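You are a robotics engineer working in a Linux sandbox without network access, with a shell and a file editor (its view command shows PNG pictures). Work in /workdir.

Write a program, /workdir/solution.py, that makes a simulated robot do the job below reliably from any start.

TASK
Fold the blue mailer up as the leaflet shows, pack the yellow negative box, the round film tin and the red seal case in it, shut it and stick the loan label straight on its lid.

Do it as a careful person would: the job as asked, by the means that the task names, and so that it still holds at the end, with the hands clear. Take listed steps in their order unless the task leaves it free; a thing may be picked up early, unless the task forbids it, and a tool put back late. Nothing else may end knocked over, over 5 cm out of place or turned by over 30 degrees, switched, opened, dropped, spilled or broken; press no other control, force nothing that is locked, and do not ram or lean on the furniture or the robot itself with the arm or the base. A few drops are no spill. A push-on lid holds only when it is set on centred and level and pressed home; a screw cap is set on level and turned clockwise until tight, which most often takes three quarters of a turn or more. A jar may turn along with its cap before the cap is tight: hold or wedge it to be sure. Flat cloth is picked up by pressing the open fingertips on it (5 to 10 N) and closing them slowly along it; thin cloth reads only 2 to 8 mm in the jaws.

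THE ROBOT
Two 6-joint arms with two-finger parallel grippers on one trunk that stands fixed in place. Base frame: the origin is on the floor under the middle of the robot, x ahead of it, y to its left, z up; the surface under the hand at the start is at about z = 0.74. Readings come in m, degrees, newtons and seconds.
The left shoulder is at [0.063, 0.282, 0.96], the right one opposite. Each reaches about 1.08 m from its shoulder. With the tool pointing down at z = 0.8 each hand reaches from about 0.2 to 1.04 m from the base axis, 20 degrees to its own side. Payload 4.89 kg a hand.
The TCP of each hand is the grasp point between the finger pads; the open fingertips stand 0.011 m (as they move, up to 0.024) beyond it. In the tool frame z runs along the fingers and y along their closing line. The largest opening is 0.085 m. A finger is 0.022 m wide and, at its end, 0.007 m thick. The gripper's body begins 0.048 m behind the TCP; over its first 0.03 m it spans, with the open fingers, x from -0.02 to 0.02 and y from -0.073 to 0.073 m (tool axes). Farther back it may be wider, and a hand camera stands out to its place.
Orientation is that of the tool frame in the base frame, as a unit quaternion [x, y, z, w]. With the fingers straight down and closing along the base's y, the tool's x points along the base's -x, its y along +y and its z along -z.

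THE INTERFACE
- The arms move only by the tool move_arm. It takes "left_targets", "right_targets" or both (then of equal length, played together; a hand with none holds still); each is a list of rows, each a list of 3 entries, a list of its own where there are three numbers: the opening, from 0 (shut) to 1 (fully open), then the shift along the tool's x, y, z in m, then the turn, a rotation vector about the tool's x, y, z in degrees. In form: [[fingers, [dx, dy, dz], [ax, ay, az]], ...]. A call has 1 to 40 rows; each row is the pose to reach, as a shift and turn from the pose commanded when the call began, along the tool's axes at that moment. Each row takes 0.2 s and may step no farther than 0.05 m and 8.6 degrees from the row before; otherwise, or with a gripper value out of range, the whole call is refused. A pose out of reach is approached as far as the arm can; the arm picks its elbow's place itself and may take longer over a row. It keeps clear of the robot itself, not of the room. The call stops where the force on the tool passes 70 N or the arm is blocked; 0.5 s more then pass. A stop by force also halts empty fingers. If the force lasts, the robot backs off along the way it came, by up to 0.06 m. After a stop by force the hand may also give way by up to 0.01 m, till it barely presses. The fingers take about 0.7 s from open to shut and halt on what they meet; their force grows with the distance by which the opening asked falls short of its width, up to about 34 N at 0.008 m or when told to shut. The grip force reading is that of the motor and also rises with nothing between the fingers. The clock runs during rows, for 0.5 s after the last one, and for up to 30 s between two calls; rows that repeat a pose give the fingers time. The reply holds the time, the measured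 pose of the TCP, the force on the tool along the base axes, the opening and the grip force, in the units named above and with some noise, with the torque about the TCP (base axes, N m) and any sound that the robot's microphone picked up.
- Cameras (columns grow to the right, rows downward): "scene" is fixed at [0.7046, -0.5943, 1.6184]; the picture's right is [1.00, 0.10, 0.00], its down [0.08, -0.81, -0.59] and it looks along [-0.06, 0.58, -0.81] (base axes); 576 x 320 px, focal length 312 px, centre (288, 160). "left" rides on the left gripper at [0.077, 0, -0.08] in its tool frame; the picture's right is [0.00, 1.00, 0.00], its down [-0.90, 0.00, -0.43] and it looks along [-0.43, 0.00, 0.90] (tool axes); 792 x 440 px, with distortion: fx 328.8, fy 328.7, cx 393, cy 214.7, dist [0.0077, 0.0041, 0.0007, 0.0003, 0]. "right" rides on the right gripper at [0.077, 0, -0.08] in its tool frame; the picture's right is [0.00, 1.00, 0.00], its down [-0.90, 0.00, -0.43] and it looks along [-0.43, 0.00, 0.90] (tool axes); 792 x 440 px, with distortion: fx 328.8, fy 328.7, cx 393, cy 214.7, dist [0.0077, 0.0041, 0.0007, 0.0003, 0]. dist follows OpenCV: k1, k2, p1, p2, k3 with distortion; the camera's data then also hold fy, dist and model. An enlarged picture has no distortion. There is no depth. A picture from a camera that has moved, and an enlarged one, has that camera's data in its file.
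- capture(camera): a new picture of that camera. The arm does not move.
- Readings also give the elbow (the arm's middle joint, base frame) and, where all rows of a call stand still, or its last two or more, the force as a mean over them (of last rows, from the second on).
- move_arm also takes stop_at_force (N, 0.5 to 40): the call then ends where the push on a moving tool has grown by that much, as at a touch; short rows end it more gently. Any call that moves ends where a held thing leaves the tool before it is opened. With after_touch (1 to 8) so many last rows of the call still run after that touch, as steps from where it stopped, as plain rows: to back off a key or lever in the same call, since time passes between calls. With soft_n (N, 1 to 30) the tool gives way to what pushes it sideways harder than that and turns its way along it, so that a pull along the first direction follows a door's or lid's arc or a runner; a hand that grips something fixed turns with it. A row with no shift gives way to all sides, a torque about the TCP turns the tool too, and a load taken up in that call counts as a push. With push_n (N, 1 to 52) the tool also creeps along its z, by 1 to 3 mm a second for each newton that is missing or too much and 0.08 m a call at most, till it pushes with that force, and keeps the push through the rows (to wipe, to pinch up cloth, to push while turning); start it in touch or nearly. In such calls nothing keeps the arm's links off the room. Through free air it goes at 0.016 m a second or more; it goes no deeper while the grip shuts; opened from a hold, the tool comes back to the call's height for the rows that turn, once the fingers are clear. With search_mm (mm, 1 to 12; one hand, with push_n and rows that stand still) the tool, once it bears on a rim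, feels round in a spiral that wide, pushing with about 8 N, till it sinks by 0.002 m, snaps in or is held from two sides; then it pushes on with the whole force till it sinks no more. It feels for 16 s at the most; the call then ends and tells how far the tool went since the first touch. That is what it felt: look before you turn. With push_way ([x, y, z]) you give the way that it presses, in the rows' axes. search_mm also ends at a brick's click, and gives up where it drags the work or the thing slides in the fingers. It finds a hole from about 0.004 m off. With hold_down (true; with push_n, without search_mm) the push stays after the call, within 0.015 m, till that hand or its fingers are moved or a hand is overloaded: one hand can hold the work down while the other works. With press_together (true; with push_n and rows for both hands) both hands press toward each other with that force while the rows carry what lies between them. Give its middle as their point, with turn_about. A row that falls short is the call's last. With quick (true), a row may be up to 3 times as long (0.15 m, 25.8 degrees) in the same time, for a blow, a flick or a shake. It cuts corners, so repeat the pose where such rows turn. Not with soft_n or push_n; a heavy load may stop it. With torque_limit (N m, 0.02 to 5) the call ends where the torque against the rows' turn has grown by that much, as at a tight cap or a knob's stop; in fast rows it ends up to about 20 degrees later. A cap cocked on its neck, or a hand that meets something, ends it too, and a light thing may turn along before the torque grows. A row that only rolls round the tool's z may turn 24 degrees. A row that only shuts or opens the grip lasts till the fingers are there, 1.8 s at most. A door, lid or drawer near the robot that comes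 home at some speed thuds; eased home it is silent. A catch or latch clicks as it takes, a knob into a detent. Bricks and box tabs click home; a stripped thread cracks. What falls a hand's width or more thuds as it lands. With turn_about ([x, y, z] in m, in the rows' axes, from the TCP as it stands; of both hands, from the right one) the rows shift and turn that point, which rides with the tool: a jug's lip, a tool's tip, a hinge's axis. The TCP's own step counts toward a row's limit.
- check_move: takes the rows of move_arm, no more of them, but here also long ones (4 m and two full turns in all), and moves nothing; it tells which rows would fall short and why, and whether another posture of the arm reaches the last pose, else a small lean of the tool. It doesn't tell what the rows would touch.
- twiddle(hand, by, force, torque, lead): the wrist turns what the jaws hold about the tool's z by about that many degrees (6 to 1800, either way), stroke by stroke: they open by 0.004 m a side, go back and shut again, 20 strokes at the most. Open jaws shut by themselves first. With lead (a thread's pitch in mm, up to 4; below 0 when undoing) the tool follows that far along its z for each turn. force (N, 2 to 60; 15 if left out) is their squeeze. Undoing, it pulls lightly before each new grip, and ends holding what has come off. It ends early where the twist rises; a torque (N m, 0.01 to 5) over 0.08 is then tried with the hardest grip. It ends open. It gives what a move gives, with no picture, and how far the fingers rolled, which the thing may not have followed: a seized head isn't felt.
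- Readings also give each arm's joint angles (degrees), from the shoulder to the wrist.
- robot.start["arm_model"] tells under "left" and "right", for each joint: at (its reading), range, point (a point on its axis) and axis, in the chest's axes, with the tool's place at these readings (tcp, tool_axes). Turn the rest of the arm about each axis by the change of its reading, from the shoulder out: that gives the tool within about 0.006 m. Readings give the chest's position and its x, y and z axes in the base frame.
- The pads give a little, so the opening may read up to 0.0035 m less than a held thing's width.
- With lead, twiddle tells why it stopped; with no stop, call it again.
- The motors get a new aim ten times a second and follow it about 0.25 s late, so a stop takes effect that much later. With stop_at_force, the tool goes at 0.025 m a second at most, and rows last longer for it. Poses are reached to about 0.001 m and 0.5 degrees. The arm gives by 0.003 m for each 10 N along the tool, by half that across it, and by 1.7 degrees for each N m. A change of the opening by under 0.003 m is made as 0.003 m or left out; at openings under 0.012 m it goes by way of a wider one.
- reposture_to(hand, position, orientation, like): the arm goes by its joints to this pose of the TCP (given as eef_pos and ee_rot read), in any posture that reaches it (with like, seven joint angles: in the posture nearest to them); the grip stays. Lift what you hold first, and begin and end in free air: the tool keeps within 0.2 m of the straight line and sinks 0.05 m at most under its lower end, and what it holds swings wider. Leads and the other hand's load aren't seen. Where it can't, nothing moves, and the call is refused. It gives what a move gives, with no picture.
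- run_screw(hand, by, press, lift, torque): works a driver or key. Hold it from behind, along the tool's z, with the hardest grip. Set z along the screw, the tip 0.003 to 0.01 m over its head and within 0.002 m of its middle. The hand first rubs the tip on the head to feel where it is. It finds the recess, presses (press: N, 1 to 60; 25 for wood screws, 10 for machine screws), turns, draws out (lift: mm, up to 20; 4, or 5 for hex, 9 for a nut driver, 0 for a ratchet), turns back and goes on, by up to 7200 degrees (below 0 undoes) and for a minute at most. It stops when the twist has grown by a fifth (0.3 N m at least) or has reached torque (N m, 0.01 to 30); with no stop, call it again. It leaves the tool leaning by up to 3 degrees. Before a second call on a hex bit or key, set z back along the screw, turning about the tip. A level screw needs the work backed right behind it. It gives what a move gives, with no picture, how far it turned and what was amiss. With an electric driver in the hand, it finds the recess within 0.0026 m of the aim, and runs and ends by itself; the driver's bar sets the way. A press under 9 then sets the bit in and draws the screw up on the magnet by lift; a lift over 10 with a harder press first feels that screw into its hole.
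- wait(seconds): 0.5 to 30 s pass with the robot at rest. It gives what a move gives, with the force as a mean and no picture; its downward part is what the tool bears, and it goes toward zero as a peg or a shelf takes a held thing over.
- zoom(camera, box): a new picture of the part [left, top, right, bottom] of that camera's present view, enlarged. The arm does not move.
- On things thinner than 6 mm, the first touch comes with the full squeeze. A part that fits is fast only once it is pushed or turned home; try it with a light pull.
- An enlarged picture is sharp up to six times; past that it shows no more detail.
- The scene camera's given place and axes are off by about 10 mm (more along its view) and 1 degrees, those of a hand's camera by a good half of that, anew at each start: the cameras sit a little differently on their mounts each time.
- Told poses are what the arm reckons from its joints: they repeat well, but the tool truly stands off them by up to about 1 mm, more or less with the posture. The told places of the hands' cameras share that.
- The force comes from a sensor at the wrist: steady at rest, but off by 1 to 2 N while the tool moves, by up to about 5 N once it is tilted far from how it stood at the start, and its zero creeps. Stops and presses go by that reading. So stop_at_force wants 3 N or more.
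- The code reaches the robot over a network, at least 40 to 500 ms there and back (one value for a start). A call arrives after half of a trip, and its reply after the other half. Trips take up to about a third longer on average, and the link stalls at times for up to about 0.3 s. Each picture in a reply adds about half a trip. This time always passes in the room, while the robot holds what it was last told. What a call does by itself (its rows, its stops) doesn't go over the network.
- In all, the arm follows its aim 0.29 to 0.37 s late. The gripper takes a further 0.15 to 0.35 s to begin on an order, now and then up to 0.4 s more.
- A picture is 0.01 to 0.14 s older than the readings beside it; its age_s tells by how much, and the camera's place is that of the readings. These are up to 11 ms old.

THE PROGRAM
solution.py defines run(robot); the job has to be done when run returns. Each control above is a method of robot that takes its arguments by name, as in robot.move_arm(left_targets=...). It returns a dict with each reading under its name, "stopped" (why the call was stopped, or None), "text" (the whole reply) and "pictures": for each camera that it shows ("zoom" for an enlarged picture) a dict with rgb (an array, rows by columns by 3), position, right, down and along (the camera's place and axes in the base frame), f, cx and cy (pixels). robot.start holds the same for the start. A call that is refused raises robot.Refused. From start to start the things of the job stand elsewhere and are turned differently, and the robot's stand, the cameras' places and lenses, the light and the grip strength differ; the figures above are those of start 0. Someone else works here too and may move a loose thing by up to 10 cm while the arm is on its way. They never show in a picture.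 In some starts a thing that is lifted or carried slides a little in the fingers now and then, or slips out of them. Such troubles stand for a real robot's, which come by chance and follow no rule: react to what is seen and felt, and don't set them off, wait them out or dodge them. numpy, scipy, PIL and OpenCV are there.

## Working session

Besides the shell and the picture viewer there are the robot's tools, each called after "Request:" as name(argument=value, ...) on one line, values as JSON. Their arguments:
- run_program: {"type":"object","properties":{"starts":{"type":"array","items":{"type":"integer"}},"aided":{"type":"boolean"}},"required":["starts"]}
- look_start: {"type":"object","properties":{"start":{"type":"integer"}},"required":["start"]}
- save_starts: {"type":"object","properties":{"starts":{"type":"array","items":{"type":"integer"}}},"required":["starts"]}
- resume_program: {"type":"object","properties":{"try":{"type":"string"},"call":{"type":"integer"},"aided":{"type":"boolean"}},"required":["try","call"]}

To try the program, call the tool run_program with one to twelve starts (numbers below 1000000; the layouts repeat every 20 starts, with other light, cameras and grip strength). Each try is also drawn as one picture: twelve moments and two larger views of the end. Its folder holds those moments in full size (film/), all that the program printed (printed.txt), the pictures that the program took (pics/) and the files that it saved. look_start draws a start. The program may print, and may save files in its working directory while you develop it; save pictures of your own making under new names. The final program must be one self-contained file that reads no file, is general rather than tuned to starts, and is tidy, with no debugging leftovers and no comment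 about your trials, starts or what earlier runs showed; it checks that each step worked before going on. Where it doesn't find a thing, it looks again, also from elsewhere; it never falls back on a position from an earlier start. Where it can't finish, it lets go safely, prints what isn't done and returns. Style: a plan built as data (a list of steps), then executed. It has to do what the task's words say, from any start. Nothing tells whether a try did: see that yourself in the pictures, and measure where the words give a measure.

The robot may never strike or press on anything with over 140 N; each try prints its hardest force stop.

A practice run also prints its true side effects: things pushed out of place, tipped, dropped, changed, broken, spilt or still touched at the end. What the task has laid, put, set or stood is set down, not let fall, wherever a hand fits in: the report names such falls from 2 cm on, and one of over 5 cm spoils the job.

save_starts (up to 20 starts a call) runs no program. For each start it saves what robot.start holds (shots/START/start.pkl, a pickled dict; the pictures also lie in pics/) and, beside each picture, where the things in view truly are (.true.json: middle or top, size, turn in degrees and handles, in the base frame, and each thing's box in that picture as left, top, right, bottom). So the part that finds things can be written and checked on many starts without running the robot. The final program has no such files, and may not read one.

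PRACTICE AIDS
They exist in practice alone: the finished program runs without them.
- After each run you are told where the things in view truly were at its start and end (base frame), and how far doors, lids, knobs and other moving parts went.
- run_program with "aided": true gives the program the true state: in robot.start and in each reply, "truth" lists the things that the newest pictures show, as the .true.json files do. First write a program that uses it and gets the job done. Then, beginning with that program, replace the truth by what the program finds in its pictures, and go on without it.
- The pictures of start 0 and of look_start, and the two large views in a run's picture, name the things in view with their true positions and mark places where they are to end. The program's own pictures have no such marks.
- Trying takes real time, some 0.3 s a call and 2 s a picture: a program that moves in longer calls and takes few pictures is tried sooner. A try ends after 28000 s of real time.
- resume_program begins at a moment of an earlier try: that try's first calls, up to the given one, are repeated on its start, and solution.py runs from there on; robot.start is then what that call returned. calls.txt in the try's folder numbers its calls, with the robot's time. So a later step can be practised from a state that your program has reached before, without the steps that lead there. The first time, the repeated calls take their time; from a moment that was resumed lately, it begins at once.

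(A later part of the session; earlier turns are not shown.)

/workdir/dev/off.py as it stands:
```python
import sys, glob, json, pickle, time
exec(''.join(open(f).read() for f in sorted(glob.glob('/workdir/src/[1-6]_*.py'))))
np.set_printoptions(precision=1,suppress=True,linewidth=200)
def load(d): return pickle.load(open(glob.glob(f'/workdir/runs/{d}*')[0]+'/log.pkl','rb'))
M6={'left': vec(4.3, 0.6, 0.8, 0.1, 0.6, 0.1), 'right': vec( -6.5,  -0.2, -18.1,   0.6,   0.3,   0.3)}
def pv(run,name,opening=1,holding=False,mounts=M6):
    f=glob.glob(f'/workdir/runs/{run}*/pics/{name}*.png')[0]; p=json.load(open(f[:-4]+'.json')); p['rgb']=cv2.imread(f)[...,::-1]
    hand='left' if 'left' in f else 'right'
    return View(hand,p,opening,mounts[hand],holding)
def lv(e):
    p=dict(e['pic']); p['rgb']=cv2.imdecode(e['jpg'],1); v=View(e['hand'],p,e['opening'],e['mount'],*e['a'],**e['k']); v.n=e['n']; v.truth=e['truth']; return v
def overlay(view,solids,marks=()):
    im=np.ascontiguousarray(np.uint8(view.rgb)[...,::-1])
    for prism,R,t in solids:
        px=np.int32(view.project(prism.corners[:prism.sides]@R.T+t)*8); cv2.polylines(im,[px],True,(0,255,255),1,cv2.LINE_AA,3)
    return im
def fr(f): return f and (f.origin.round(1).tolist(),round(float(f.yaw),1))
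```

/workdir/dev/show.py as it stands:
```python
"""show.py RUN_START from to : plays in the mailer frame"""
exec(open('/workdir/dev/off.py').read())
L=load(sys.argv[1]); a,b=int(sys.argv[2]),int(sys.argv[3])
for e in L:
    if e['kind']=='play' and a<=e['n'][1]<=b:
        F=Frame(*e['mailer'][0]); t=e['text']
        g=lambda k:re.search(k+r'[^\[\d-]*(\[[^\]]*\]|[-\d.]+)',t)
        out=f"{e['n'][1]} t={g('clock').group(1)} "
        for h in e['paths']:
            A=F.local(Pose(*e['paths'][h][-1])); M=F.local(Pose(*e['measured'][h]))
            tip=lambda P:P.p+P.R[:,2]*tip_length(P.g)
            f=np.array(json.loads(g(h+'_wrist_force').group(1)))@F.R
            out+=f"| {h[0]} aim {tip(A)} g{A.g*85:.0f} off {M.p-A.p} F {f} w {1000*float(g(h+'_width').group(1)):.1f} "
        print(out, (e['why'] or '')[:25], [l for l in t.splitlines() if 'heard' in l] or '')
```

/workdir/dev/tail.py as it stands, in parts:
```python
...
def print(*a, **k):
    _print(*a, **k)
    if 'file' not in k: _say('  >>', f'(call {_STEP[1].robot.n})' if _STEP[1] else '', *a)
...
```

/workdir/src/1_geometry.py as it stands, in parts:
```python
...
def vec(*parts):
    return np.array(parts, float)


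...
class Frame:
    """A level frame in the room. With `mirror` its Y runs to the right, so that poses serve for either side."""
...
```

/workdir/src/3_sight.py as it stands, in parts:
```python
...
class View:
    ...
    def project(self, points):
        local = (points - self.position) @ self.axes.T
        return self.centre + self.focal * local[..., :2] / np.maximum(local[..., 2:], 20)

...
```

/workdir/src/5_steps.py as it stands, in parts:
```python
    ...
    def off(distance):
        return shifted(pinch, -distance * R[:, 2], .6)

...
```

View /workdir/runs/048_start103/film.png

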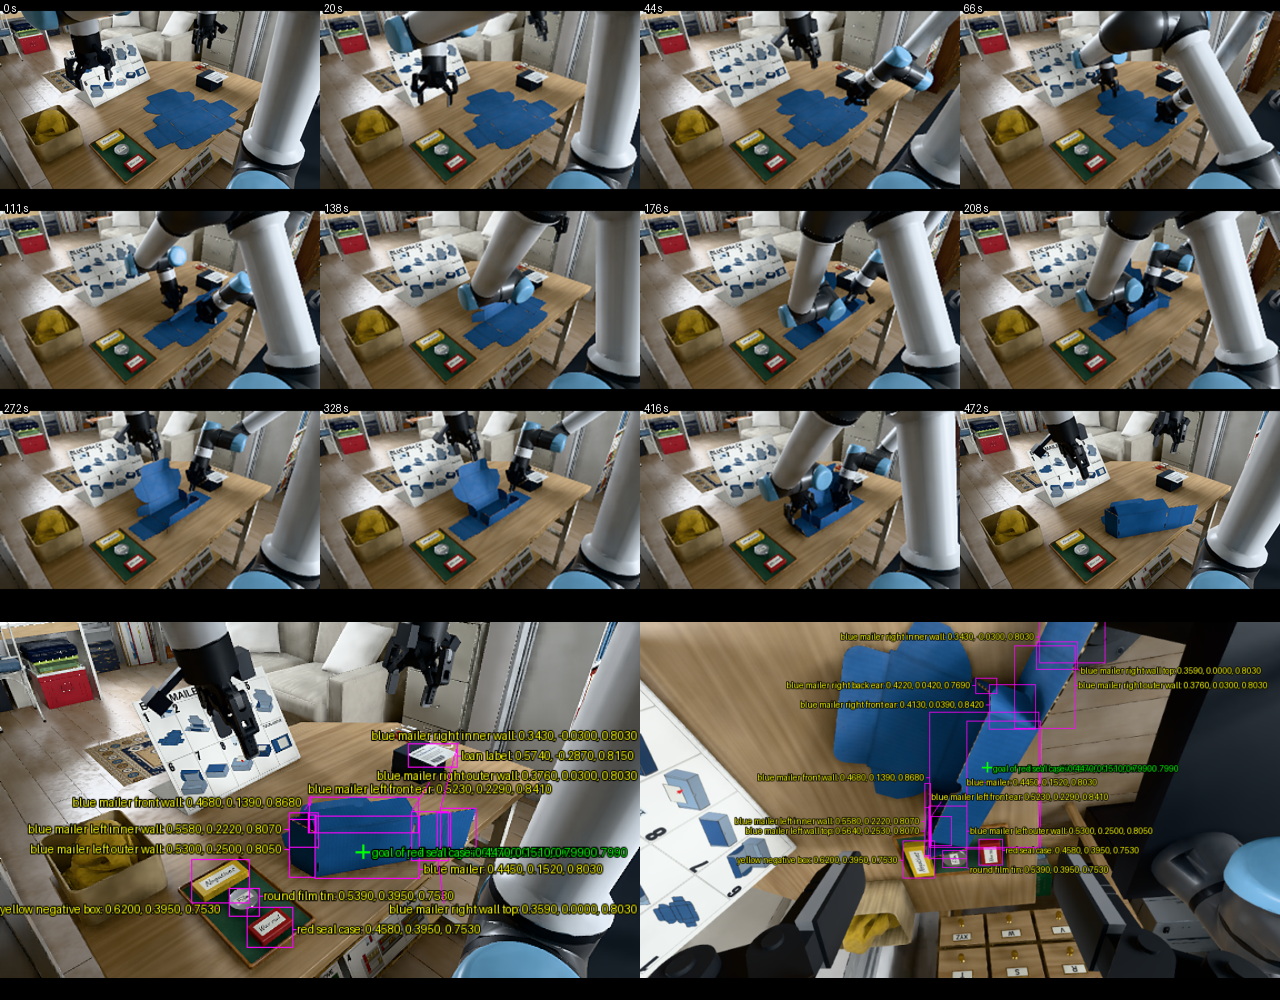

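```bash
cd /workdir; python3 dev/show.py 048_start100 234 251; python3 dev/show.py 048_start100 262 272;  python3 dev/show.py 048_start109 334 351; python3 dev/show.py 048_start114 233 251; tail -40 runs/026_start6/printed.txt | cut -c1-200; ls view | head -100
```

```text
234 t=559.5 | l aim [-33.   80.   96.8] g0 off [-0.3 -0.5  1.3] F [-0.4  1.3  0.4] w 0.0   
235 t=561.2 | r aim [ 15.  -87.6  44. ] g47 off [ 0.1 -0.1 -0.2] F [0.5 2.7 1.9] w 47.1   
236 t=562.7 | r aim [ 15.  -91.9  36. ] g38 off [ 0.1  1.  -0.1] F [0.4 3.4 3. ] w 38.4   
237 t=564.2 | r aim [ 15.  -96.1  30. ] g30 off [ 0.2  0.6 -0.5] F [-0.   3.5  2.3] w 30.0   
238 t=565.7 | r aim [  15.  -100.4   26. ] g21 off [-0.3  1.2  2.4] F [0.2 5.2 7.9] w 23.7   
239 t=566.9 | r aim [  15.  -104.2   24. ] g14 off [-0.2  2.3  4.3] F [-0.6  6.8 12.4] w 21.9   
240 t=568.2 | r aim [  15.  -105.1   20. ] g10 off [-0.2  2.8  8.3] F [-2.   8.3 21.5] w 21.6   
241 t=569.9 | r aim [  15.  -105.1   13. ] g10 off [-0.4  2.6 15.3] F [-3.7  7.8 37.1] w 21.3   
242 t=571.2 | r aim [  15.  -105.1   10. ] g10 off [-0.5  2.8 18. ] F [-5.   7.3 44.9] w 21.3   
243 t=572.5 | r aim [  15.  -105.1    7. ] g10 off [-0.6  2.8 20.5] F [-5.5  7.1 50.6] w 21.3   
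244 t=573.9 | r aim [  15.  -105.1    4. ] g10 off [-0.3  2.9 21.4] F [-5.1  6.8 52.7] w 21.3   
245 t=575.9 | r aim [  15.  -105.1    1. ] g10 off [-1.3  0.3 13.9] F [-1.9 -0.5 34.5] w 13.2   
246 t=577.2 | r aim [  15.  -105.1   -2. ] g10 off [-1.4  0.2 16.6] F [-2.7  0.5 43. ] w 12.9   
247 t=578.5 | r aim [  15.  -105.1   -5. ] g10 off [-1.2  0.1 19.3] F [-6.1  0.8 50.7] w 12.9   
248 t=579.8 | r aim [  15.  -105.1   -8. ] g10 off [-1.2  0.1 22. ] F [-4.3  0.4 58.5] w 12.9   
249 t=580.7 | r aim [  15.  -105.1   13. ] g10 off [-0.9  0.   1.4] F [-2.2  3.9  9.3] w 12.3   
250 t=583.4 | r aim [  14.8 -105.1   13.3] g26 off [-1.4 -0.1  2. ] F [0.3 2.6 2.2] w 26.1   
251 t=586.3 | r aim [ -40. -210.  160.] g0 off [0.4 1.  0.3] F [-0.5  0.4 -0.8] w 0.0   
262 t=614.7 | r aim [ 15.  -96.   55.9] g59 off [-0.5 -0.7  0.8] F [0.3 2.7 1. ] w 60.0   
263 t=617.1 | l aim [-33.   80.   96.8] g0 off [0.7 0.  1.6] F [-0.   1.3  0.2] w 0.0   
264 t=618.8 | r aim [ 15.  -87.6  44. ] g47 off [-0.3 -0.3  1.1] F [-0.2  1.9  0.7] w 47.1   
265 t=620.3 | r aim [ 15.  -91.9  36. ] g38 off [-0.  -0.2  0.9] F [0.1 2.6 0.8] w 38.1   
266 t=621.8 | r aim [ 15.  -96.1  30. ] g30 off [-0.3  0.3  1.1] F [-0.   2.5  1.4] w 30.0   
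267 t=623.3 | r aim [  15.  -100.4   26. ] g21 off [ 0.2 -0.4  0.4] F [0.4 2.5 0.8] w 21.3   
268 t=624.6 | r aim [  15.  -104.2   24. ] g14 off [-0.4 -0.5  0.2] F [0.1 3.  0.7] w 14.1   
269 t=625.9 | r aim [  15. -105.   20.] g10 off [ 0.1 -0.4  1.6] F [-0.1  2.   3.1] w 9.3   
270 t=627.6 | r aim [  15. -105.   13.] g10 off [ 0.3 -0.4  4.9] F [-0.2  2.1 10.2] w 9.6   ['heard: click, click']
271 t=628.5 | r aim [  15. -105.   13.] g10 off [ 0.3 -0.4  4.6] F [-0.4  2.1  9.7] w 9.6   
272 t=630.8 | r aim [  14.8 -105.    13.3] g26 off [ 0.2 -0.5  4.6] F [0.3 2.7 0.8] w 26.1   
334 t=741.0 | l aim [15.  91.9 36. ] g38 off [ 0.6 -0.1 -0.7] F [-0.7 -3.1  2.7] w 36.9   
336 t=743.7 | l aim [15.  96.1 30. ] g30 off [ 0.3 -0.5  0.9] F [-0.5 -2.9  4. ] w 30.3   
337 t=745.2 | l aim [ 15.  100.4  26. ] g21 off [ 0.3 -0.6  1.6] F [-0.6 -4.5  4.6] w 20.7   
338 t=748.0 | l aim [ 15.  104.2  24. ] g14 off [-0.2 -0.3  0.7] F [-0.2 -2.7  1.6] w 14.4   
339 t=749.4 | l aim [ 15. 105.  20.] g10 off [-0.7  0.7  2.7] F [-0.1 -1.7  4.1] w 10.8   
340 t=751.1 | l aim [ 15. 105.  13.] g10 off [-0.8  0.4  3.9] F [ 0.  -0.3  7.6] w 9.6   
341 t=752.4 | l aim [ 15. 105.  10.] g10 off [-0.6  0.6  6.4] F [-4.2 -0.5 13.7] w 9.6   
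342 t=753.7 | l aim [ 15. 105.   7.] g10 off [-1.   0.6  8.6] F [-4.  -0.5 20. ] w 9.3   
343 t=755.0 | l aim [ 15. 105.   4.] g10 off [-1.   0.5 10.9] F [-4.3 -0.1 25.1] w 9.3   
344 t=756.3 | l aim [ 15. 105.   1.] g10 off [-1.   0.4 13.5] F [-4.7  0.6 31.4] w 9.6   
345 t=757.6 | l aim [ 15. 105.  -2.] g10 off [-0.9  0.6 16.3] F [-5.   0.7 36. ] w 9.6   
346 t=758.9 | l aim [ 15. 105.  -5.] g10 off [-0.9  0.6 19.1] F [-5.2  1.6 42.3] w 9.6   
348 t=763.8 | l aim [ 15. 105.  -8.] g10 off [ 0.3 -0.2 20.2] F [-3.4  0.2 49.8] w 9.6   
349 t=764.7 | l aim [ 15. 105.  13.] g10 off [-0.6 -0.1  0.6] F [-0.8 -2.8  5.7] w 9.9   
350 t=767.0 | l aim [ 14.8 105.   13.3] g26 off [-0.7 -0.2  0.7] F [ 0.5 -2.9  2.1] w 25.2   
351 t=769.9 | l aim [-40. 210. 160.] g0 off [-2.5  0.8 -2. ] F [ 0.  -0.7  0.5] w 0.0   
233 t=710.2 | l aim [15.  96.  55.9] g59 off [ 0.1 -0.   0.2] F [-0.5 -0.2  2. ] w 60.0   
234 t=713.2 | r aim [-33.  -80.   96.8] g0 off [-0.  -0.   0.9] F [ 0.2 -0.3 -1.7] w 0.0   
235 t=715.4 | l aim [15.  87.6 44. ] g47 off [ 0.2 -0.2 -0.2] F [0.9 0.5 1.3] w 47.1   
236 t=717.2 | l aim [15.  91.9 36. ] g38 off [ 0.6  0.1 -0.1] F [ 0.2 -0.5  1.8] w 37.2   
237 t=719.1 | l aim [15.  96.1 30. ] g30 off [ 0.9 -1.   0.7] F [ 0.7 -1.2  2.6] w 30.0   
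238 t=722.0 | l aim [ 15.  100.4  26. ] g21 off [ 0.1  0.1 -0.7] F [ 0.9 -0.3  0.3] w 21.7   
239 t=724.5 | l aim [ 15.  104.2  24. ] g14 off [ 0.3 -0.5 -0. ] F [0.6 0.7 1.1] w 21.7   
240 t=727.0 | l aim [ 15. 105.  20.] g10 off [ 0.7 -0.1  2.9] F [0.2 2.1 6.5] w 10.3   
241 t=729.1 | l aim [ 15. 105.  13.] g10 off [0.1 0.5 3.9] F [-0.2  3.   9.5] w 12.2   
242 t=730.8 | l aim [ 15. 105.  10.] g10 off [0.1 0.5 6.6] F [-1.5  4.  16. ] w 11.0   
243 t=732.5 | l aim [ 15. 105.   7.] g10 off [0.2 0.7 9. ] F [-1.6  4.6 22.3] w 11.0   
244 t=734.3 | l aim [ 15. 105.   4.] g10 off [ 0.2  0.8 11.7] F [-2.2  4.8 26.5] w 10.6   
245 t=736.1 | l aim [ 15. 105.   1.] g10 off [ 0.3  0.6 14.4] F [-2.5  5.  32.7] w 10.6   
246 t=738.1 | l aim [ 15. 105.  -2.] g10 off [ 0.1  0.6 16.8] F [-2.8  5.6 36.6] w 10.6   
247 t=739.8 | l aim [ 15. 105.  -5.] g10 off [ 0.2  0.7 19.4] F [-6.3  7.1 43.7] w 10.6   
248 t=741.5 | l aim [ 15. 105.  -8.] g10 off [ 0.3  0.6 21.9] F [-6.4  7.4 48.1] w 10.6   
249 t=742.8 | l aim [ 15. 105.  13.] g10 off [0.  0.4 1.7] F [-0.7  1.9  5.9] w 10.6   
250 t=745.5 | l aim [ 14.8 105.   13.3] g26 off [0.1 0.3 3. ] F [0.2 0.3 3.2] w 25.1   
251 t=748.9 | l aim [-40. 210. 160.] g0 off [ 0.7 -0.1  1.6] F [-0.5 -0.3 -2.7] w 9.1   
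left done [629. -54. 741.] -3.0 0 back 88 front 88 Lbear 90 Lfear 90 Linner 88 Louter 90 Ltop 91 Rbear 87 Rfear 88
pry True True z 0.4 edge err [0.5 2.5 0.4] F [ 1.  -1.6 -0.5]
    [  0.4 -14.7  -0.6]    [  0.3 -13.6   0.1]    [  0.3 -12.3   1.1]    [  2.5 -10.3   3. ]    [ 0.9 -6.5  2.7]    [ 2.1 -3.1  1.9]
pried [633. -52. 741.] -4.0 0 Rinner 53 Rtop 14
rest  Rinner 23 Rtop 0
((0, 22), (0, 30), (2, 42)) [-1.4 -1.9  0.2]  Rinner 36 Router 1 Rtop 6
((6, 52), (12, 55)) [ 0.7 -1.6  0.1]  Rinner 47 Router 10 Rtop 10
((20, 55), (30, 55)) [ 0.3 -2.   0.1]  Rinner 50 Router 25 Rtop 12
[ 2.9 -0.1  2.4]rolled  Rfear 90 Rinner 105 Router 90
0.55 47.2 0.5 [ 3.3 -0.8  0.9]
0.45 37.2 0.6 [3.3 0.6 1.7]
0.35 29.2 1.2 [1.6 0.8 3.8]
0.25 22.8 5.2 [2.9 0.6 4.8]
0.16 17.6 12.8 [ 3.  -0.5  4.5]
0.115 11.6 6.3 [ 1.5 -3.4  8. ]
14 10.8 [ 1.8 -2.   6.5] [  15.8 -106.1   17.1] False [632. -55. 741.] -3.0 0 Rbear 90 Rinner 121 Rtop 57
9 10.0 [ 3.4 -3.2 15.5] [  15.4 -105.5   14.8] False [630. -53. 742.] -2.0 0 Rinner 111 Rtop 69
6 10.0 [ 2.1 -4.  20.3] [  15.6 -105.3   13.8] True  front 89 Rinner 100 Rtop 80
done [630. -53. 741.] -2.0 0 Rtop 79
end  
a.png
b.png
c.png
scenes0.png
scenes1.png
```

```bash
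cd /workdir; cat > /tmp/v.py <<'EOF'
exec(open('/workdir/dev/off.py').read())
L=load('048_start100'); V={e['n']:e for e in L if e['kind']=='view'}
print(list(V))
def crop(n,P,half,z=4):
    v=lv(V[n]); m=Frame(*V[n]['state']['mailer'][0]); u=v.project(m(vec(*P))); im=np.uint8(v.rgb)[...,::-1]
    M=np.float32([[z,0,300-z*u[0]],[0,z,200-z*u[1]]]); return cv2.warpAffine(im,M,(600,400),flags=cv2.INTER_CUBIC)
ims=[crop(16,(0,170,0),0,3),crop(172,(0,-110,0),0,3),crop(219,(0,100,30),0,4),crop(253,(0,-100,30),0,4),crop(254,(0,-100,50),0,4),crop(333,(0,-100,30),0,4)]
cv2.imwrite('view/a.png',np.vstack([np.hstack(ims[:3]),np.hstack(ims[3:])]))
EOF
python3 /tmp/v.py
```

```text
[2, 3, 5, 6, 8, 10, 12, 14, 16, 17, 19, 27, 28, 30, 56, 57, 59, 79, 80, 82, 90, 91, 93, 101, 102, 104, 112, 113, 115, 123, 124, 126, 140, 141, 143, 157, 158, 160, 172, 173, 175, 183, 184, 186, 218, 219, 221, 253, 254, 256, 275, 276, 278, 304, 305, 307, 333, 334]
```

View /workdir/view/a.png

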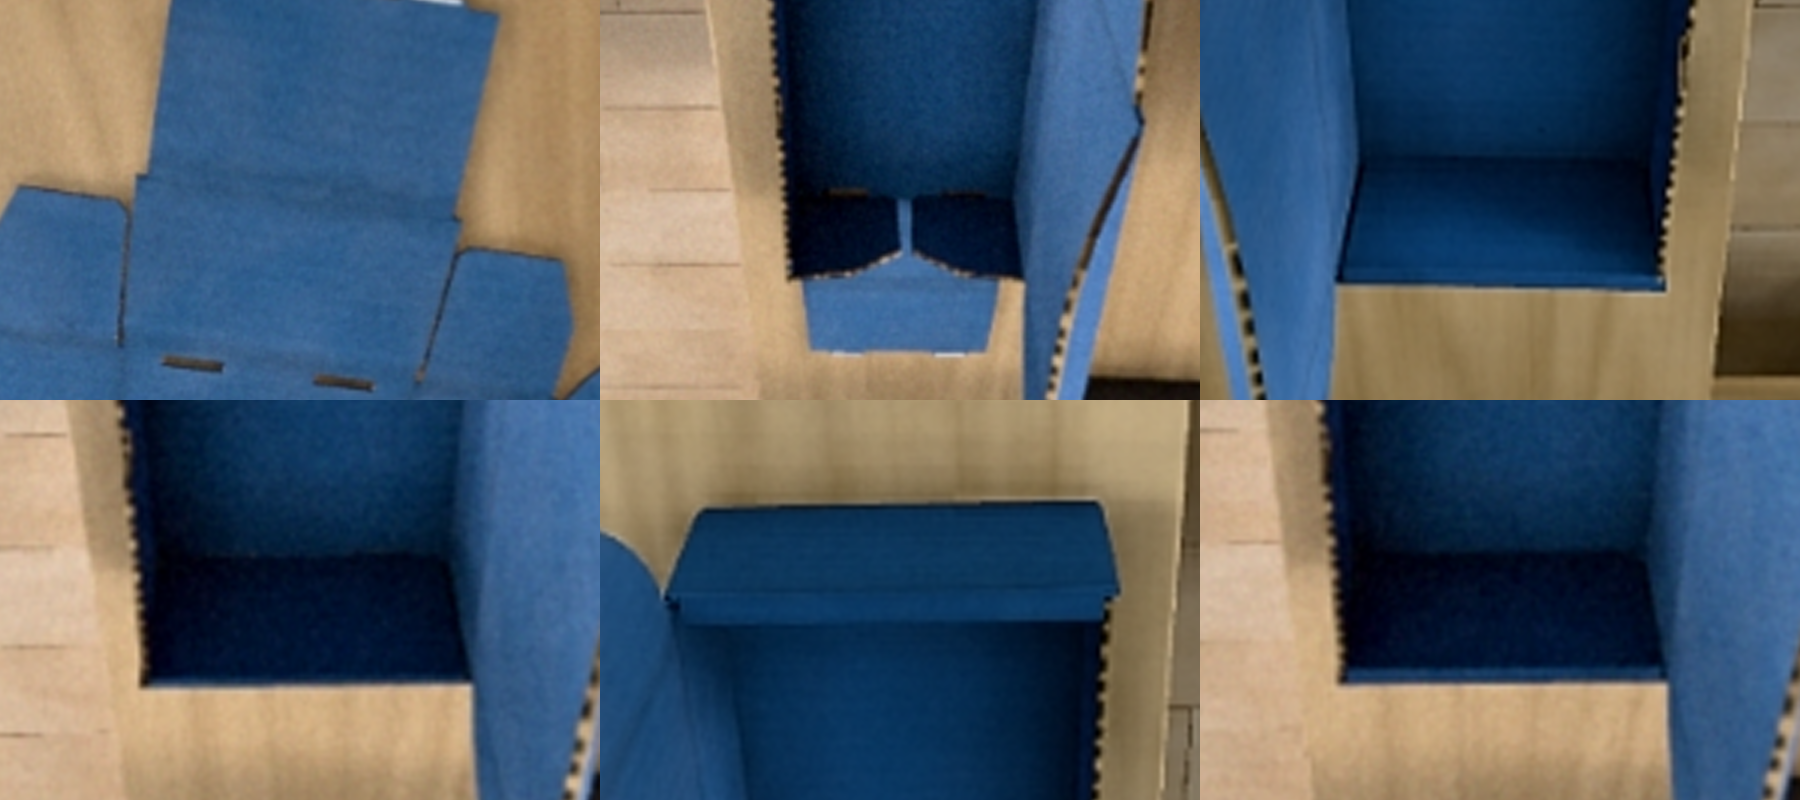

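```bash
cd /workdir; python3 dev/show.py 048_start100 17 79 | cut -c1-200; echo;  python3 dev/show.py 043 17 67 | cut -c1-200
```

```text
18 t=27.2 | l aim [-33.   80.   96.8] g0 off [-0.3 -0.7 -0.5] F [-1.2  0.4  0.1] w 0.0 | r aim [-33.  -80.   96.8] g0 off [-0.5 -0.   0.5] F [-0.8  0.2  1.5] w 0.0   
20 t=29.4 | l aim [-8.  55.  12.8] g0 off [ 1.  -0.1  0.5] F [-1.4  0.4  0.5] w 0.0 | r aim [ -8.  -55.   12.8] g0 off [ 0.5  0.7 -0.6] F [-0.5  0.1  1.7] w 0.0   
21 t=31.2 | l aim [-7.  54.9 -0.8] g0 off [0.1 0.3 8. ] F [-0.6  0.3  1.3] w 0.0  stopped in row 6 (left ha 
22 t=32.8 | r aim [ -7.5 -54.3  -1.9] g0 off [0.  0.  8.7] F [-0.3  0.3  2.2] w 0.0  stopped in row 5 (right h 
23 t=33.9 | l aim [-8.  55.   3.2] g0 off [1.  0.1 3.7] F [-0.7 -0.2  7.4] w 0.0 | r aim [ -8.  -55.    2.8] g0 off [0.5 0.5 3.8] F [0.7 2.1 9.7] w 0.0   
24 t=38.0 | l aim [-132.9   22.9    3.2] g0 off [1.4 0.7 3.4] F [2.2 2.2 7.9] w 0.0 | r aim [-88.4 -77.7   2.8] g0 off [ 2.  -0.1  3.7] F [ 3.2 -2.5 10.5] w 0.0   
25 t=40.1 | l aim [-165.9   35.7   97.2] g0 off [-0.3  0.   0.2] F [-1.2  0.6 -0.1] w 0.0 | r aim [-101.2 -110.6   96.8] g0 off [ 0.1 -0.1  0.4] F [-0.1  0.4  1.5] w 0.0   
26 t=42.6 | l aim [-40.4 172.4 335.2] g85 off [ 1.9  0.3 -1.4] F [-2.   0.4  0.4] w 85.2 | r aim [   0.6 -177.1  335.2] g85 off [-0.6  0.8 -0. ] F [-0.3  0.3  0.3] w 85.2   
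29 t=46.6 | l aim [-65.   25.   96.4] g0 off [-0.9 -0.1  0.7] F [-0.3  0.8  0.5] w 0.0   
31 t=48.7 | l aim [-40.    0.   12.4] g0 off [ 0.1 -0.3  0.2] F [0.1 0.9 0.7] w 0.0   
32 t=50.5 | l aim [-39.9  -0.3  -5.4] g0 off [-0.1 -0.1 11.9] F [-0.   0.4  2.3] w 0.0  stopped in row 6 (left ha 
33 t=52.8 | l aim [-39.9  -0.4   6.5] g0 off [-0.3 -0.  -2.3] F [-3.4  3.7 28.6] w 0.0   
34 t=57.3 | r aim [265.6 -40.    9. ] g85 off [-0.7 -0.1  0.5] F [-0.7 -0.3  0.6] w 85.2   
35 t=59.2 | r aim [264.9 -40.1  -2.6] g85 off [0.6 0.2 5.4] F [-1.2 -0.2  2.5] w 85.5  stopped in row 6 (right h 
36 t=60.2 | r aim [265.6 -40.    3.3] g85 off [-0.1  0.1  0. ] F [-1.  -0.2  2. ] w 85.5   
37 t=62.8 | r aim [247.6 -40.    3.3] g85 off [10.1  0.3  0.4] F [ 2.3  0.2 -0.1] w 85.2  stopped in row 10 (right  
38 t=67.3 | r aim [240.7 -39.6  34.9] g85 off [ 4.  -2.4  1.1] F [10.4 -4.1  1.9] w 85.5   
39 t=70.0 | r aim [265.7 -39.6   4.2] g85 off [ 0.7 -0.6 -0.8] F [-1.1  0.1  1.6] w 85.2   
40 t=72.8 | r aim [244.3 -40.2   3.4] g85 off [9.5 0.9 0.1] F [-0.8 -0.4  1.4] w 85.2  stopped in row 11 (right  
41 t=77.1 | r aim [201.4 -39.3  33. ] g85 off [ 2.1 -1.5  0.4] F [ 3.4 -0.2  1.5] w 85.2   
42 t=79.4 | r aim [237.  -40.   27.5] g17 off [ 0.4 -0.8 -0.1] F [0.9 0.9 0.6] w 17.1   
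43 t=81.3 | r aim [244.  -40.   27.5] g0 off [-1.4 -0.8 -1.2] F [-3.3 -0.   0.8] w 3.3   
44 t=89.6 | r aim [-28.7 -40.  189.4] g0 off [0.5 0.9 0.9] F [ 4.2 13.  -2.9] w 3.3   
45 t=92.7 | r aim [166.2 -40.  177. ] g0 off [ 0.1 -1.5 -0.5] F [-2.  -1.4 -2.3] w 3.3   
46 t=94.1 | r aim [166.2 -40.  177. ] g59 off [ 0.5 -1.2 -0.9] F [-0.1 -0.   0.1] w 59.7   
47 t=96.6 | r aim [215. -40. 230.] g0 off [ 0.9 -0.8 -0.8] F [-0.3 -0.3 -0.3] w 0.0   
48 t=99.3 | r aim [235. -50. 150.] g0 off [ 0.1 -0.  -0.4] F [-0.6 -0.3  0.1] w 0.0   
50 t=114.1 | r aim [ 11.5 -55.   16.2] g0 off [ 7.  -0.3  7.9] F [14.5  0.  15.7] w 0.0   
52 t=125.4 | r aim [ 130. -100.   80.] g0 off [-0.3 -0.6  0.1] F [ 0.  -0.1 -0.2] w 0.0   
53 t=128.0 | r aim [  20. -240.  200.] g0 off [-0.8 -0.5 -0.3] F [-0.4 -0.1  0. ] w 0.0   
54 t=130.5 | l aim [-65.   25.   96.4] g0 off [2.8 0.6 0.6] F [-0.5  0.6  0.3] w 0.0   
55 t=134.0 | l aim [-20.  175.9 335.2] g85 off [-1.2 -0.1  0.2] F [-1.2  0.8  0.5] w 85.2 | r aim [ -20.  -175.9  335.2] g85 off [1.2 0.4 0.4] F [-0.4  0.2  0.3] w 85.2   
58 t=139.4 | l aim [ 2.  15.  97.9] g0 off [ 0.9  1.2 -0.5] F [-1.1  1.9  1.3] w 0.0   
60 t=141.5 | l aim [ 27.  -10.   13.9] g0 off [-0.2 -0.1  0.4] F [-1.4  1.6  1.5] w 0.0   
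61 t=143.3 | l aim [ 26.8 -10.1  -3.7] g0 off [ 0.  -0.1 11.4] F [-0.3  1.4  3.1] w 0.0  stopped in row 6 (left ha 
62 t=145.6 | l aim [ 26.8 -10.2   7.7] g0 off [-0.   0.4 -1.6] F [-5.5  2.1 29.7] w 0.0   
63 t=149.7 | r aim [-100. -110.  110.] g0 off [-0.5  0.2  0.2] F [ 0.  -0.9 -0.1] w 0.0   
64 t=151.8 | r aim [-52. -80.   9.] g0 off [-0.2  0.4  0.2] F [-0.4  0.2 -0.1] w 0.0   
65 t=153.5 | r aim [-52.2 -79.6  -2.8] g0 off [0.1 0.1 5.9] F [-0.4 -0.6  0.7] w 0.0  stopped in row 5 (right h 
66 t=155.6 | r aim [-143.3  -32.     6. ] g0 off [-0.3 -0.2 -0. ] F [-0.7 -0.4  0.4] w 0.0   
67 t=156.9 | r aim [-143.3  -32.     0.6] g0 off [ 0.1 -0.4 -0.1] F [-0.5  0.1  0.4] w 0.0   
68 t=159.9 | r aim [-125.3  -32.     0.6] g0 off [-10.4  -0.7   0. ] F [-0.2 -0.1 -0.4] w 0.0  stopped in row 12 (right  
69 t=164.6 | r aim [-114.1  -32.6   33.5] g0 off [-5.7 -0.2  0.5] F [-18.2  -1.8   5.7] w 0.0   
70 t=166.7 | r aim [-143.7  -32.6    1.1] g0 off [ 0.1 -0.7 -0.4] F [-0.5 -0.2 -0.4] w 0.0   
71 t=169.8 | r aim [-121.6  -33.4    0.7] g0 off [-7.9  0.7  0.5] F [-0.3 -0.  -0.2] w 0.0  stopped in row 12 (right  
72 t=173.5 | r aim [-92.5 -32.8  49. ] g0 off [-1.2 -0.1 -0.9] F [-4.6  0.7 -1.9] w 0.0   
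73 t=178.9 | r aim [-12.4 -75.   17.5] g0 off [-2.2  0.7  5.5] F [-9.3  0.  15.5] w 0.0   
75 t=187.1 | r aim [-93.1 -75.   44.8] g0 off [-0.1 -0.  -0.9] F [0.3 1.1 1.6] w 0.0   
76 t=189.8 | r aim [ -40. -210.  160.] g0 off [ 0.6 -0.2 -1. ] F [-0.7 -0.2 -0.1] w 0.0   
77 t=192.3 | l aim [ 2.  15.  97.9] g0 off [ 0.4 -1.3 -0.2] F [-0.4  1.5  0.4] w 0.0   
78 t=196.6 | l aim [-20.  175.9 335.2] g85 off [ 0.4 -0.5  0.9] F [ 0.2  0.6 -0.4] w 85.2 | r aim [ -20.  -175.9  335.2] g85 off [-0.1  0.3  0.9] F [-0.1 -0.3  0.6] w 85.2   

18 t=33.6 | l aim [-33.   80.   96.8] g0 off [-0.1  0.7 -0. ] F [ 0.4 -0.2 -1.2] w 0.0 | r aim [-33.  -80.   96.8] g0 off [0.2 1.3 0.3] F [-1.3  0.4  0.7] w 0.0   
20 t=35.7 | l aim [-8.  55.  12.8] g0 off [-0.   0.6 -0.3] F [-0.   0.4 -0.8] w 0.0 | r aim [ -8.  -55.   12.8] g0 off [-0.3 -0.3 -0.4] F [-1.2  0.6  0.8] w 0.0   
21 t=37.4 | l aim [-8.  55.7 -1.6] g0 off [-0.   0.2  7.3] F [ 0.2 -0.3  0.2] w 0.0  stopped in row 6 (left ha 
22 t=39.0 | r aim [ -8.4 -55.3  -1.7] g0 off [ 0.1 -0.1  8.5] F [-1.1  0.3  1.6] w 0.0  stopped in row 5 (right h 
23 t=40.1 | l aim [-8.  55.   1.7] g0 off [-0.1  0.8  3.7] F [-0.9  2.4  7. ] w 0.0 | r aim [ -8.  -55.    2.8] g0 off [-0.4 -0.2  3.7] F [-4.6 -2.4  9.5] w 0.0   
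24 t=44.2 | l aim [-84.8  -9.1   1.7] g0 off [1.4 1.2 3.9] F [3.  2.9 5.6] w 0.0 | r aim [ -77.7 -118.9    2.8] g0 off [1.8 1.  3.8] F [0.3 2.3 8.3] w 0.0   
25 t=46.3 | l aim [-111.3   14.2   95.7] g0 off [ 0.3 -0.6  0. ] F [ 0.1 -0.3 -1.6] w 0.0 | r aim [-101.1 -145.4   96.8] g0 off [-0.1  0.4 -0.2] F [-1.3  0.1  0.4] w 0.0   
26 t=48.8 | l aim [-20.  175.9 335.2] g85 off [-0.6  1.4 -0. ] F [-0.1  0.2 -1.1] w 85.2 | r aim [ -20.  -175.9  335.2] g85 off [0.6 1.4 0.2] F [-1.1  0.4  0.1] w 85.2   
29 t=59.7 | l aim [-33.   80.   96.8] g0 off [ 1.2 -1.5 -0. ] F [-0.   0.2 -1.4] w 0.0 | r aim [-33.  -80.   96.8] g0 off [0.1 0.5 0.5] F [-1.3  0.2  0. ] w 0.0   
31 t=61.8 | l aim [-8.  55.  12.8] g0 off [ 0.2  0.4 -0.1] F [ 0.4 -0.2 -1.3] w 0.0 | r aim [ -8.  -55.   12.8] g0 off [ 0.1 -0.1 -0.5] F [-1.   0.5  0.7] w 0.0   
32 t=63.5 | l aim [-7.7 55.3 -1.3] g0 off [ 0.3 -0.2  7.2] F [ 0.2  0.  -0.4] w 0.0  stopped in row 6 (left ha 
33 t=65.2 | r aim [ -7.9 -55.   -1.8] g0 off [0.2 0.3 8.6] F [-1.1  0.8  1.7] w 0.0  stopped in row 5 (right h 
34 t=66.2 | l aim [-8.  55.   1.8] g0 off [0.5 0.2 3.8] F [ 0.8 -1.1  7.3] w 0.0 | r aim [ -8.  -55.    2.8] g0 off [0.2 0.2 3.7] F [-3.4  0.8 10.6] w 0.0   
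35 t=68.7 | l aim [-20.7  47.4   1.8] g0 off [1.7 1.3 3.8] F [3.  3.3 6.8] w 0.0 | r aim [-19.5 -62.6   2.8] g0 off [ 1.8 -0.1  3.6] F [1.6 2.  8.6] w 0.0   
36 t=70.8 | l aim [-46.   72.1  95.8] g0 off [0.2 0.5 0.7] F [ 0.2 -0.1 -1.3] w 0.0 | r aim [-44.2 -87.8  96.8] g0 off [-0.3 -0.5  0.1] F [-1.   0.4  0. ] w 0.0   
37 t=73.1 | l aim [-20.  175.9 335.2] g85 off [ 0.3  0.3 -0.7] F [-0.   0.2 -0.9] w 85.2 | r aim [ -20.  -175.9  335.2] g85 off [ 1.1 -0.1  0.5] F [-1.   0.4 -0.5] w 84.8   
40 t=76.9 | l aim [-65.   25.   96.4] g0 off [ 0.6 -0.2 -0.3] F [ 0.4 -0.2 -2.4] w 0.0   
42 t=79.0 | l aim [-40.   -0.   12.4] g0 off [-0.4 -0.2  0.6] F [ 0.5 -0.6 -1.9] w 0.0   
43 t=81.0 | l aim [-40.3  -0.2  -5. ] g0 off [ 0.7 -0.2  9.7] F [ 0.7 -0.6 -0.6] w 0.0  stopped in row 7 (left ha 
44 t=83.4 | l aim [-39.6  -0.4   4.8] g0 off [-0.5 -0.2 -2. ] F [-3.3  5.3 30.5] w 0.0   
45 t=88.1 | r aim [265.6 -40.    9. ] g85 off [-0.9 -0.1 -0.4] F [-0.3 -0.2  0.3] w 84.8   
46 t=89.9 | r aim [264.8 -40.1  -3.5] g85 off [0.5 0.2 6.1] F [-0.4  0.   0.9] w 84.8  stopped in row 6 (right h 
47 t=91.0 | r aim [265.6 -40.    3.1] g85 off [ 0.1 -0.3  0.4] F [-1.4 -0.5  2.6] w 85.2   
48 t=93.5 | r aim [247.6 -40.    3.1] g85 off [11.1 -0.3  0.2] F [ 1.1 -0.9  1. ] w 85.2  stopped in row 10 (right  
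49 t=98.0 | r aim [241.7 -40.3  34.5] g85 off [ 3.4 -1.9  2.2] F [ 9.9 -3.   2.3] w 85.6   
50 t=99.9 | r aim [266.7 -40.3   3.8] g85 off [-0.4  0.3 -0.1] F [-0.4 -0.2  0.2] w 84.8   
51 t=102.7 | r aim [244.3 -40.    3.7] g85 off [10.3 -0.3  0.7] F [ 2.1 -0.5  0.2] w 85.2  stopped in row 11 (right  
52 t=107.0 | r aim [202.1 -40.3  33.9] g85 off [ 2.2 -0.1  0.8] F [ 4.9 -0.5  2.3] w 85.2   
53 t=109.3 | r aim [237.  -40.   27.5] g17 off [ 0.4  0.3 -0.3] F [1.9 1.2 1.8] w 17.6   
54 t=111.2 | r aim [244.  -40.   27.5] g0 off [-0.5  0.2  0. ] F [-2.2 -0.5  2.2] w 3.2   
55 t=119.5 | r aim [-28.7 -40.  189.4] g0 off [0.5 1.5 0.8] F [ 4.4  1.3 -0.1] w 3.2   
56 t=122.6 | r aim [166.2 -40.  177. ] g0 off [-0.3  0.2  0.3] F [-0.1 -1.1  0.6] w 3.2   
57 t=124.9 | r aim [166.2 -40.  177. ] g59 off [ 0.6  0.4 -1. ] F [ 0.1 -0.   0. ] w 60.0   
58 t=127.4 | r aim [215. -40. 230.] g0 off [ 1.1  0.5 -0.8] F [-0.9 -0.1  0.1] w 0.0   
59 t=130.1 | r aim [235. -50. 150.] g0 off [-0.2 -0.4 -0.9] F [-0.1 -0.6  0.2] w 0.0   
61 t=144.8 | r aim [ 11.5 -55.   16.2] g0 off [8.  0.3 7.3] F [14.7 -0.8 15. ] w 0.0   
62 t=148.5 | r aim [ 130. -100.   80.] g0 off [0.3 0.2 0.1] F [-1.2 -0.2  0.2] w 0.0   
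63 t=151.0 | r aim [  20. -240.  200.] g0 off [ 0.2  0.4 -1.2] F [-0.1 -0.3 -0.2] w 0.0   
64 t=153.5 | l aim [-65.   25.   96.4] g0 off [ 2.8  0.5 -1.9] F [ 0.6 -0.9 -2.8] w 0.0   
65 t=157.0 | l aim [-20.  175.9 335.2] g85 off [ 1.5  0.5 -0.5] F [ 0.1 -0.4 -0.8] w 84.8 | r aim [ -20.  -175.9  335.2] g85 off [ 0.6 -0.  -0.3] F [-0.9 -0.2  0.2] w 85.2   
```

```bash
cd /workdir; python3 dev/show.py 048_start114 102 165 | cut -c1-130 | grep -v "| l" ; echo; python3 dev/show.py 048_start109 135 152 | cut -c1-130| grep -v "| l"; python3 dev/show.py 048_start109 202 218 | cut -c1-130| grep -v "| l"; python3 dev/show.py 048_start103 58 75 | cut -c1-130| grep -v "| l"
```

```text
107 t=275.2 | r aim [-100. -110.  110.] g0 off [ 0.5 -0.4  0.6] F [-0.2 -0.7 -0.4] w 0.0   
108 t=277.7 | r aim [-52. -80.   9.] g0 off [0.4 0.  0.3] F [-0.2 -0.  -0.5] w 0.0   
109 t=279.7 | r aim [-51.6 -79.9  -2.7] g0 off [0.5 0.  5.7] F [-0.4 -0.2  0.4] w 0.0  stopped in row 6 (right h 
110 t=282.3 | r aim [-143.3  -32.     6. ] g0 off [-0.9 -0.5 -0.4] F [0. 0. 0.] w 0.0   
111 t=284.0 | r aim [-143.3  -32.     0.5] g0 off [-0.6 -0.5  0. ] F [-0.1 -0.1 -0.2] w 0.0   
112 t=287.3 | r aim [-125.3  -32.     0.5] g0 off [-10.5  -0.5   0.4] F [-0.5 -0.2 -0.1] w 0.0  stopped in row 12 (right  
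113 t=292.6 | r aim [-114.2  -32.5   33.8] g0 off [ 0.6  0.1 -0.5] F [-0.7 -0.2 -0.4] w 0.0   
114 t=295.0 | r aim [-143.8  -32.5    1.4] g0 off [-0.2 -0.1 -0.4] F [-0.7 -0.3  0.9] w 0.0   
115 t=298.5 | r aim [-122.   -32.6    1. ] g0 off [-8.2  0.1 -0.3] F [-0.4 -0.6  0. ] w 0.0  stopped in row 12 (right  
116 t=302.6 | r aim [-93.4 -32.5  48.5] g0 off [0.5 0.4 0.1] F [-0.3 -0.3  0. ] w 0.0   
117 t=308.5 | r aim [-12.4 -75.   17.5] g0 off [0.9 0.7 0.3] F [0.4 1.1 0.1] w 0.0   
119 t=317.6 | r aim [-93.1 -75.   44.8] g0 off [0.2 0.  0.2] F [ 0.7  1.  -0.4] w 0.0   
120 t=320.7 | r aim [ -40. -210.  160.] g0 off [0.4 0.4 0.9] F [-0.3  0.1 -0.4] w 0.0   
130 t=349.0 | r aim [-100. -110.  110.] g0 off [0.4 0.  0.8] F [-0.6 -0.  -0.3] w 0.0   
131 t=351.6 | r aim [-52. -80.   9.] g0 off [-0.2 -0.1  0.3] F [-0.4  0.  -0.1] w 0.0   
132 t=353.8 | r aim [-52.2 -80.2  -2.7] g0 off [1.  0.2 5.7] F [ 0.3 -0.3  1.3] w 0.0  stopped in row 6 (right h 
133 t=356.3 | r aim [-143.3  -32.     6. ] g0 off [-0.9 -0.5  0.1] F [-0.8 -0.3  0.1] w 0.0   
134 t=358.0 | r aim [-143.3  -32.     0.5] g0 off [-0.7 -0.4  0.4] F [-0.6  0.6  0. ] w 0.0   
135 t=361.4 | r aim [-125.3  -32.     0.5] g0 off [-9.9 -0.6 -0.1] F [-3.   0.4 -0.5] w 0.0  stopped in row 12 (right  
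136 t=366.6 | r aim [-113.6  -32.7   33.3] g0 off [0.7 0.5 0.4] F [-0.8 -0.1 -0.4] w 0.0   
137 t=369.1 | r aim [-143.2  -32.7    0.9] g0 off [-0.1 -0.1  0. ] F [-0.8 -0.5 -0.3] w 0.0   
138 t=372.6 | r aim [-121.3  -32.8    0.9] g0 off [-8.1  0.4  0.2] F [-1.1  0.3 -0.8] w 0.0  stopped in row 13 (right  
139 t=376.7 | r aim [-92.5 -32.3  48.9] g0 off [ 0.5  0.1 -0.2] F [-0.6 -0.  -1. ] w 0.0   
140 t=382.5 | r aim [-12.4 -75.   17.5] g0 off [ 0.4 -0.4 -0.6] F [-0.3  0.9 -0.2] w 0.0   
142 t=395.6 | r aim [-93.1 -75.   44.8] g0 off [ 0.8 -0.2 -0.4] F [-0.1  0.7  0. ] w 0.0   
143 t=398.8 | r aim [ -40. -210.  160.] g0 off [ 0.5 -0.7 -0.6] F [-0.7  0.4 -0.4] w 0.0   
153 t=425.9 | r aim [-100. -110.  110.] g0 off [0.7 0.7 0.4] F [-0.4  0.  -0.3] w 0.0   
154 t=428.4 | r aim [-52. -80.   9.] g0 off [0.1 0.5 0.3] F [ 0.  -0.1  0.3] w 0.0   
155 t=430.5 | r aim [-51.9 -79.5  -2.7] g0 off [0.2 0.1 6. ] F [-1.1  0.4 -0.3] w 0.0  stopped in row 6 (right h 
156 t=433.1 | r aim [-143.3  -32.     6. ] g0 off [ 0.5  0.1 -0. ] F [-0.2  0.7  0. ] w 0.0   
157 t=435.9 | r aim [-143.3  -32.     0.8] g0 off [-0.6  0.1 -0.7] F [ 0.2 -0.2  0.9] w 0.0   
158 t=437.4 | r aim [-125.3  -32.     0.8] g0 off [-18.3   0.   -0.6] F [-0.4  0.3 -0.1] w 0.0  stopped in row 3 (right h 
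159 t=442.5 | r aim [-122.   -31.9   33.1] g0 off [ 0.2  0.4 -0.7] F [-0.7  0.1 -0.5] w 0.0   
160 t=445.1 | r aim [-151.6  -31.9    0.7] g0 off [ 0.2  0.  -0.4] F [0.1 0.1 0.7] w 0.0   
161 t=449.0 | r aim [-129.4  -31.9    0.3] g0 off [-4.7 -0.2  0.2] F [-2.6  0.6 -0.1] w 0.0  stopped in row 15 (right  
162 t=453.1 | r aim [-97.2 -32.1  48.3] g0 off [-3.9  0.   4.3] F [-13.8  -2.1  13.8] w 0.0   
163 t=459.2 | r aim [-12.4 -75.   17.5] g0 off [-2.9  1.   5.8] F [-8.4 -0.2 12. ] w 0.0   
165 t=476.2 | r aim [-93.1 -75.   44.8] g0 off [-0.4  0.3  0.2] F [ 0.7  1.  -0.6] w 0.0   

140 t=283.7 | r aim [-100. -110.  110.] g0 off [ 0.3 -0.9 -0.7] F [ 0.1  0.6 -0.2] w 0.0   
141 t=285.8 | r aim [-52. -80.   9.] g0 off [-0.5 -0.6 -0. ] F [ 0.2  0.2 -0.4] w 0.0   
142 t=287.4 | r aim [-52.5 -80.7  -3. ] g0 off [-0.3 -0.6  6.6] F [ 0.7  0.2 -0.2] w 0.0  stopped in row 5 (right h 
143 t=289.5 | r aim [-143.3  -32.     6. ] g0 off [1.1 0.4 0.1] F [ 0.3  0.2 -0.2] w 0.0   
144 t=290.8 | r aim [-143.3  -32.     1.1] g0 off [ 1.3  1.2 -0.2] F [0.3 0.1 0.2] w 0.0   
145 t=293.7 | r aim [-125.3  -32.     1.1] g0 off [-9.6  0.6  0.2] F [ 0.3 -0.6 -0.2] w 0.0  stopped in row 12 (right  
146 t=298.4 | r aim [-113.3  -31.5   34.2] g0 off [ 0.7 -0.3 -0.5] F [ 0.4  0.1 -0.6] w 0.0   
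147 t=300.5 | r aim [-142.9  -31.5    1.8] g0 off [-0.  -0.2 -0.2] F [0.4 0.1 0.3] w 0.0   
148 t=303.5 | r aim [-120.9  -31.6    1.6] g0 off [-8.4  0.2 -0.2] F [-0.3  0.1 -0.2] w 0.0  stopped in row 12 (right  
149 t=307.2 | r aim [-92.4 -31.4  49.2] g0 off [ 0.1  0.5 -0.3] F [ 0.3 -0.3 -0.2] w 0.0   
150 t=313.0 | r aim [-12.4 -75.   17.5] g0 off [ 0.4  0.4 -0.2] F [ 0.6  0.2 -0.8] w 0.0   
152 t=321.3 | r aim [-93.1 -75.   44.8] g0 off [0.4 0.3 0. ] F [ 1.2  0.3 -1.2] w 0.0   
207 t=417.6 | r aim [-100. -110.  110.] g0 off [-0.1 -0.1  0.2] F [ 0.5 -0.1 -0.7] w 0.0   
208 t=419.8 | r aim [-52. -80.   9.] g0 off [ 0.1 -0.  -0. ] F [ 0.6 -0.4 -0.5] w 0.0   
209 t=421.3 | r aim [-51.8 -80.   -3. ] g0 off [-0.5 -0.3  6.5] F [ 1.1 -0.6  0.1] w 0.0  stopped in row 5 (right h 
210 t=423.4 | r aim [-143.3  -32.     6. ] g0 off [0.9 0.8 0.3] F [ 0.8 -0.4 -0.3] w 0.0   
211 t=424.8 | r aim [-143.3  -32.     1. ] g0 off [1.3 0.3 0.3] F [ 0.8  0.4 -0.5] w 0.0   
212 t=427.5 | r aim [-125.3  -32.     1. ] g0 off [-9.3  0.7  0.4] F [ 0.4  0.3 -0.4] w 0.0  stopped in row 11 (right  
213 t=432.3 | r aim [-113.1  -31.4   34.3] g0 off [-5.6 -1.3  0.7] F [-17.6  -2.9   5.4] w 0.0   
214 t=434.4 | r aim [-142.7  -31.4    1.9] g0 off [ 0.4 -0.4 -0.3] F [ 0.3  0.2 -0.1] w 0.0   
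215 t=437.4 | r aim [-120.3  -31.7    1.6] g0 off [-7.9  0.6  0.4] F [ 0.7 -0.3 -0.4] w 0.0  stopped in row 13 (right  
216 t=441.2 | r aim [-91.3 -31.1  49.8] g0 off [-1.9 -0.3 -1. ] F [-2.8  0.9 -1.5] w 0.0   
217 t=446.8 | r aim [-12.4 -75.   17.5] g0 off [-3.1  0.5  6.1] F [-7.7  1.  12.9] w 0.0   
63 t=148.3 | r aim [-100. -110.  110.] g0 off [-0.9  0.4  0.1] F [ 0.3 -1.4  0.3] w 0.0   
64 t=150.4 | r aim [-52. -80.   9.] g0 off [-0.4  0.5  0.4] F [-0.4 -0.4  0. ] w 0.0   
65 t=152.0 | r aim [-52.4 -79.4  -2.6] g0 off [-0.4 -0.4  5.7] F [-0.9 -0.6 -0.6] w 0.0  stopped in row 5 (right h 
66 t=154.1 | r aim [-143.3  -32.     6. ] g0 off [ 0.4  0.2 -0.3] F [-0.6 -1.   0.4] w 0.0   
67 t=155.3 | r aim [-143.3  -32.     0.6] g0 off [ 0.6  0.3 -0.5] F [-0.7 -1.1  0.9] w 0.0   
68 t=156.8 | r aim [-125.3  -32.     0.6] g0 off [-16.3   0.3  -0.2] F [-0.2 -0.3 -0.4] w 0.0  stopped in row 4 (right h 
69 t=161.4 | r aim [-119.9  -31.8   33.3] g0 off [-4.1 -0.8 -0.4] F [-14.5  -5.1   2.1] w 0.0   
70 t=163.5 | r aim [-149.5  -31.8    0.9] g0 off [-0.4  0.  -0.9] F [-0.5 -0.6  0.1] w 0.0   
71 t=167.1 | r aim [-128.   -31.8    0. ] g0 off [-4.7 -0.2  0.9] F [ 0.1 -0.8 -0.2] w 0.0  stopped in row 15 (right  
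72 t=170.8 | r aim [-95.7 -31.9  48.7] g0 off [-1.3  0.3 -0.9] F [-5.3  0.9 -2.6] w 0.0   
73 t=176.2 | r aim [-12.4 -75.   17.5] g0 off [-2.6  0.1  4.4] F [-10.9  -0.6  11.4] w 0.0   
75 t=184.5 | r aim [-93.1 -75.   44.8] g0 off [-0.  -0.2 -0.1] F [-0.8 -0.9  0.7] w 0.0   
```

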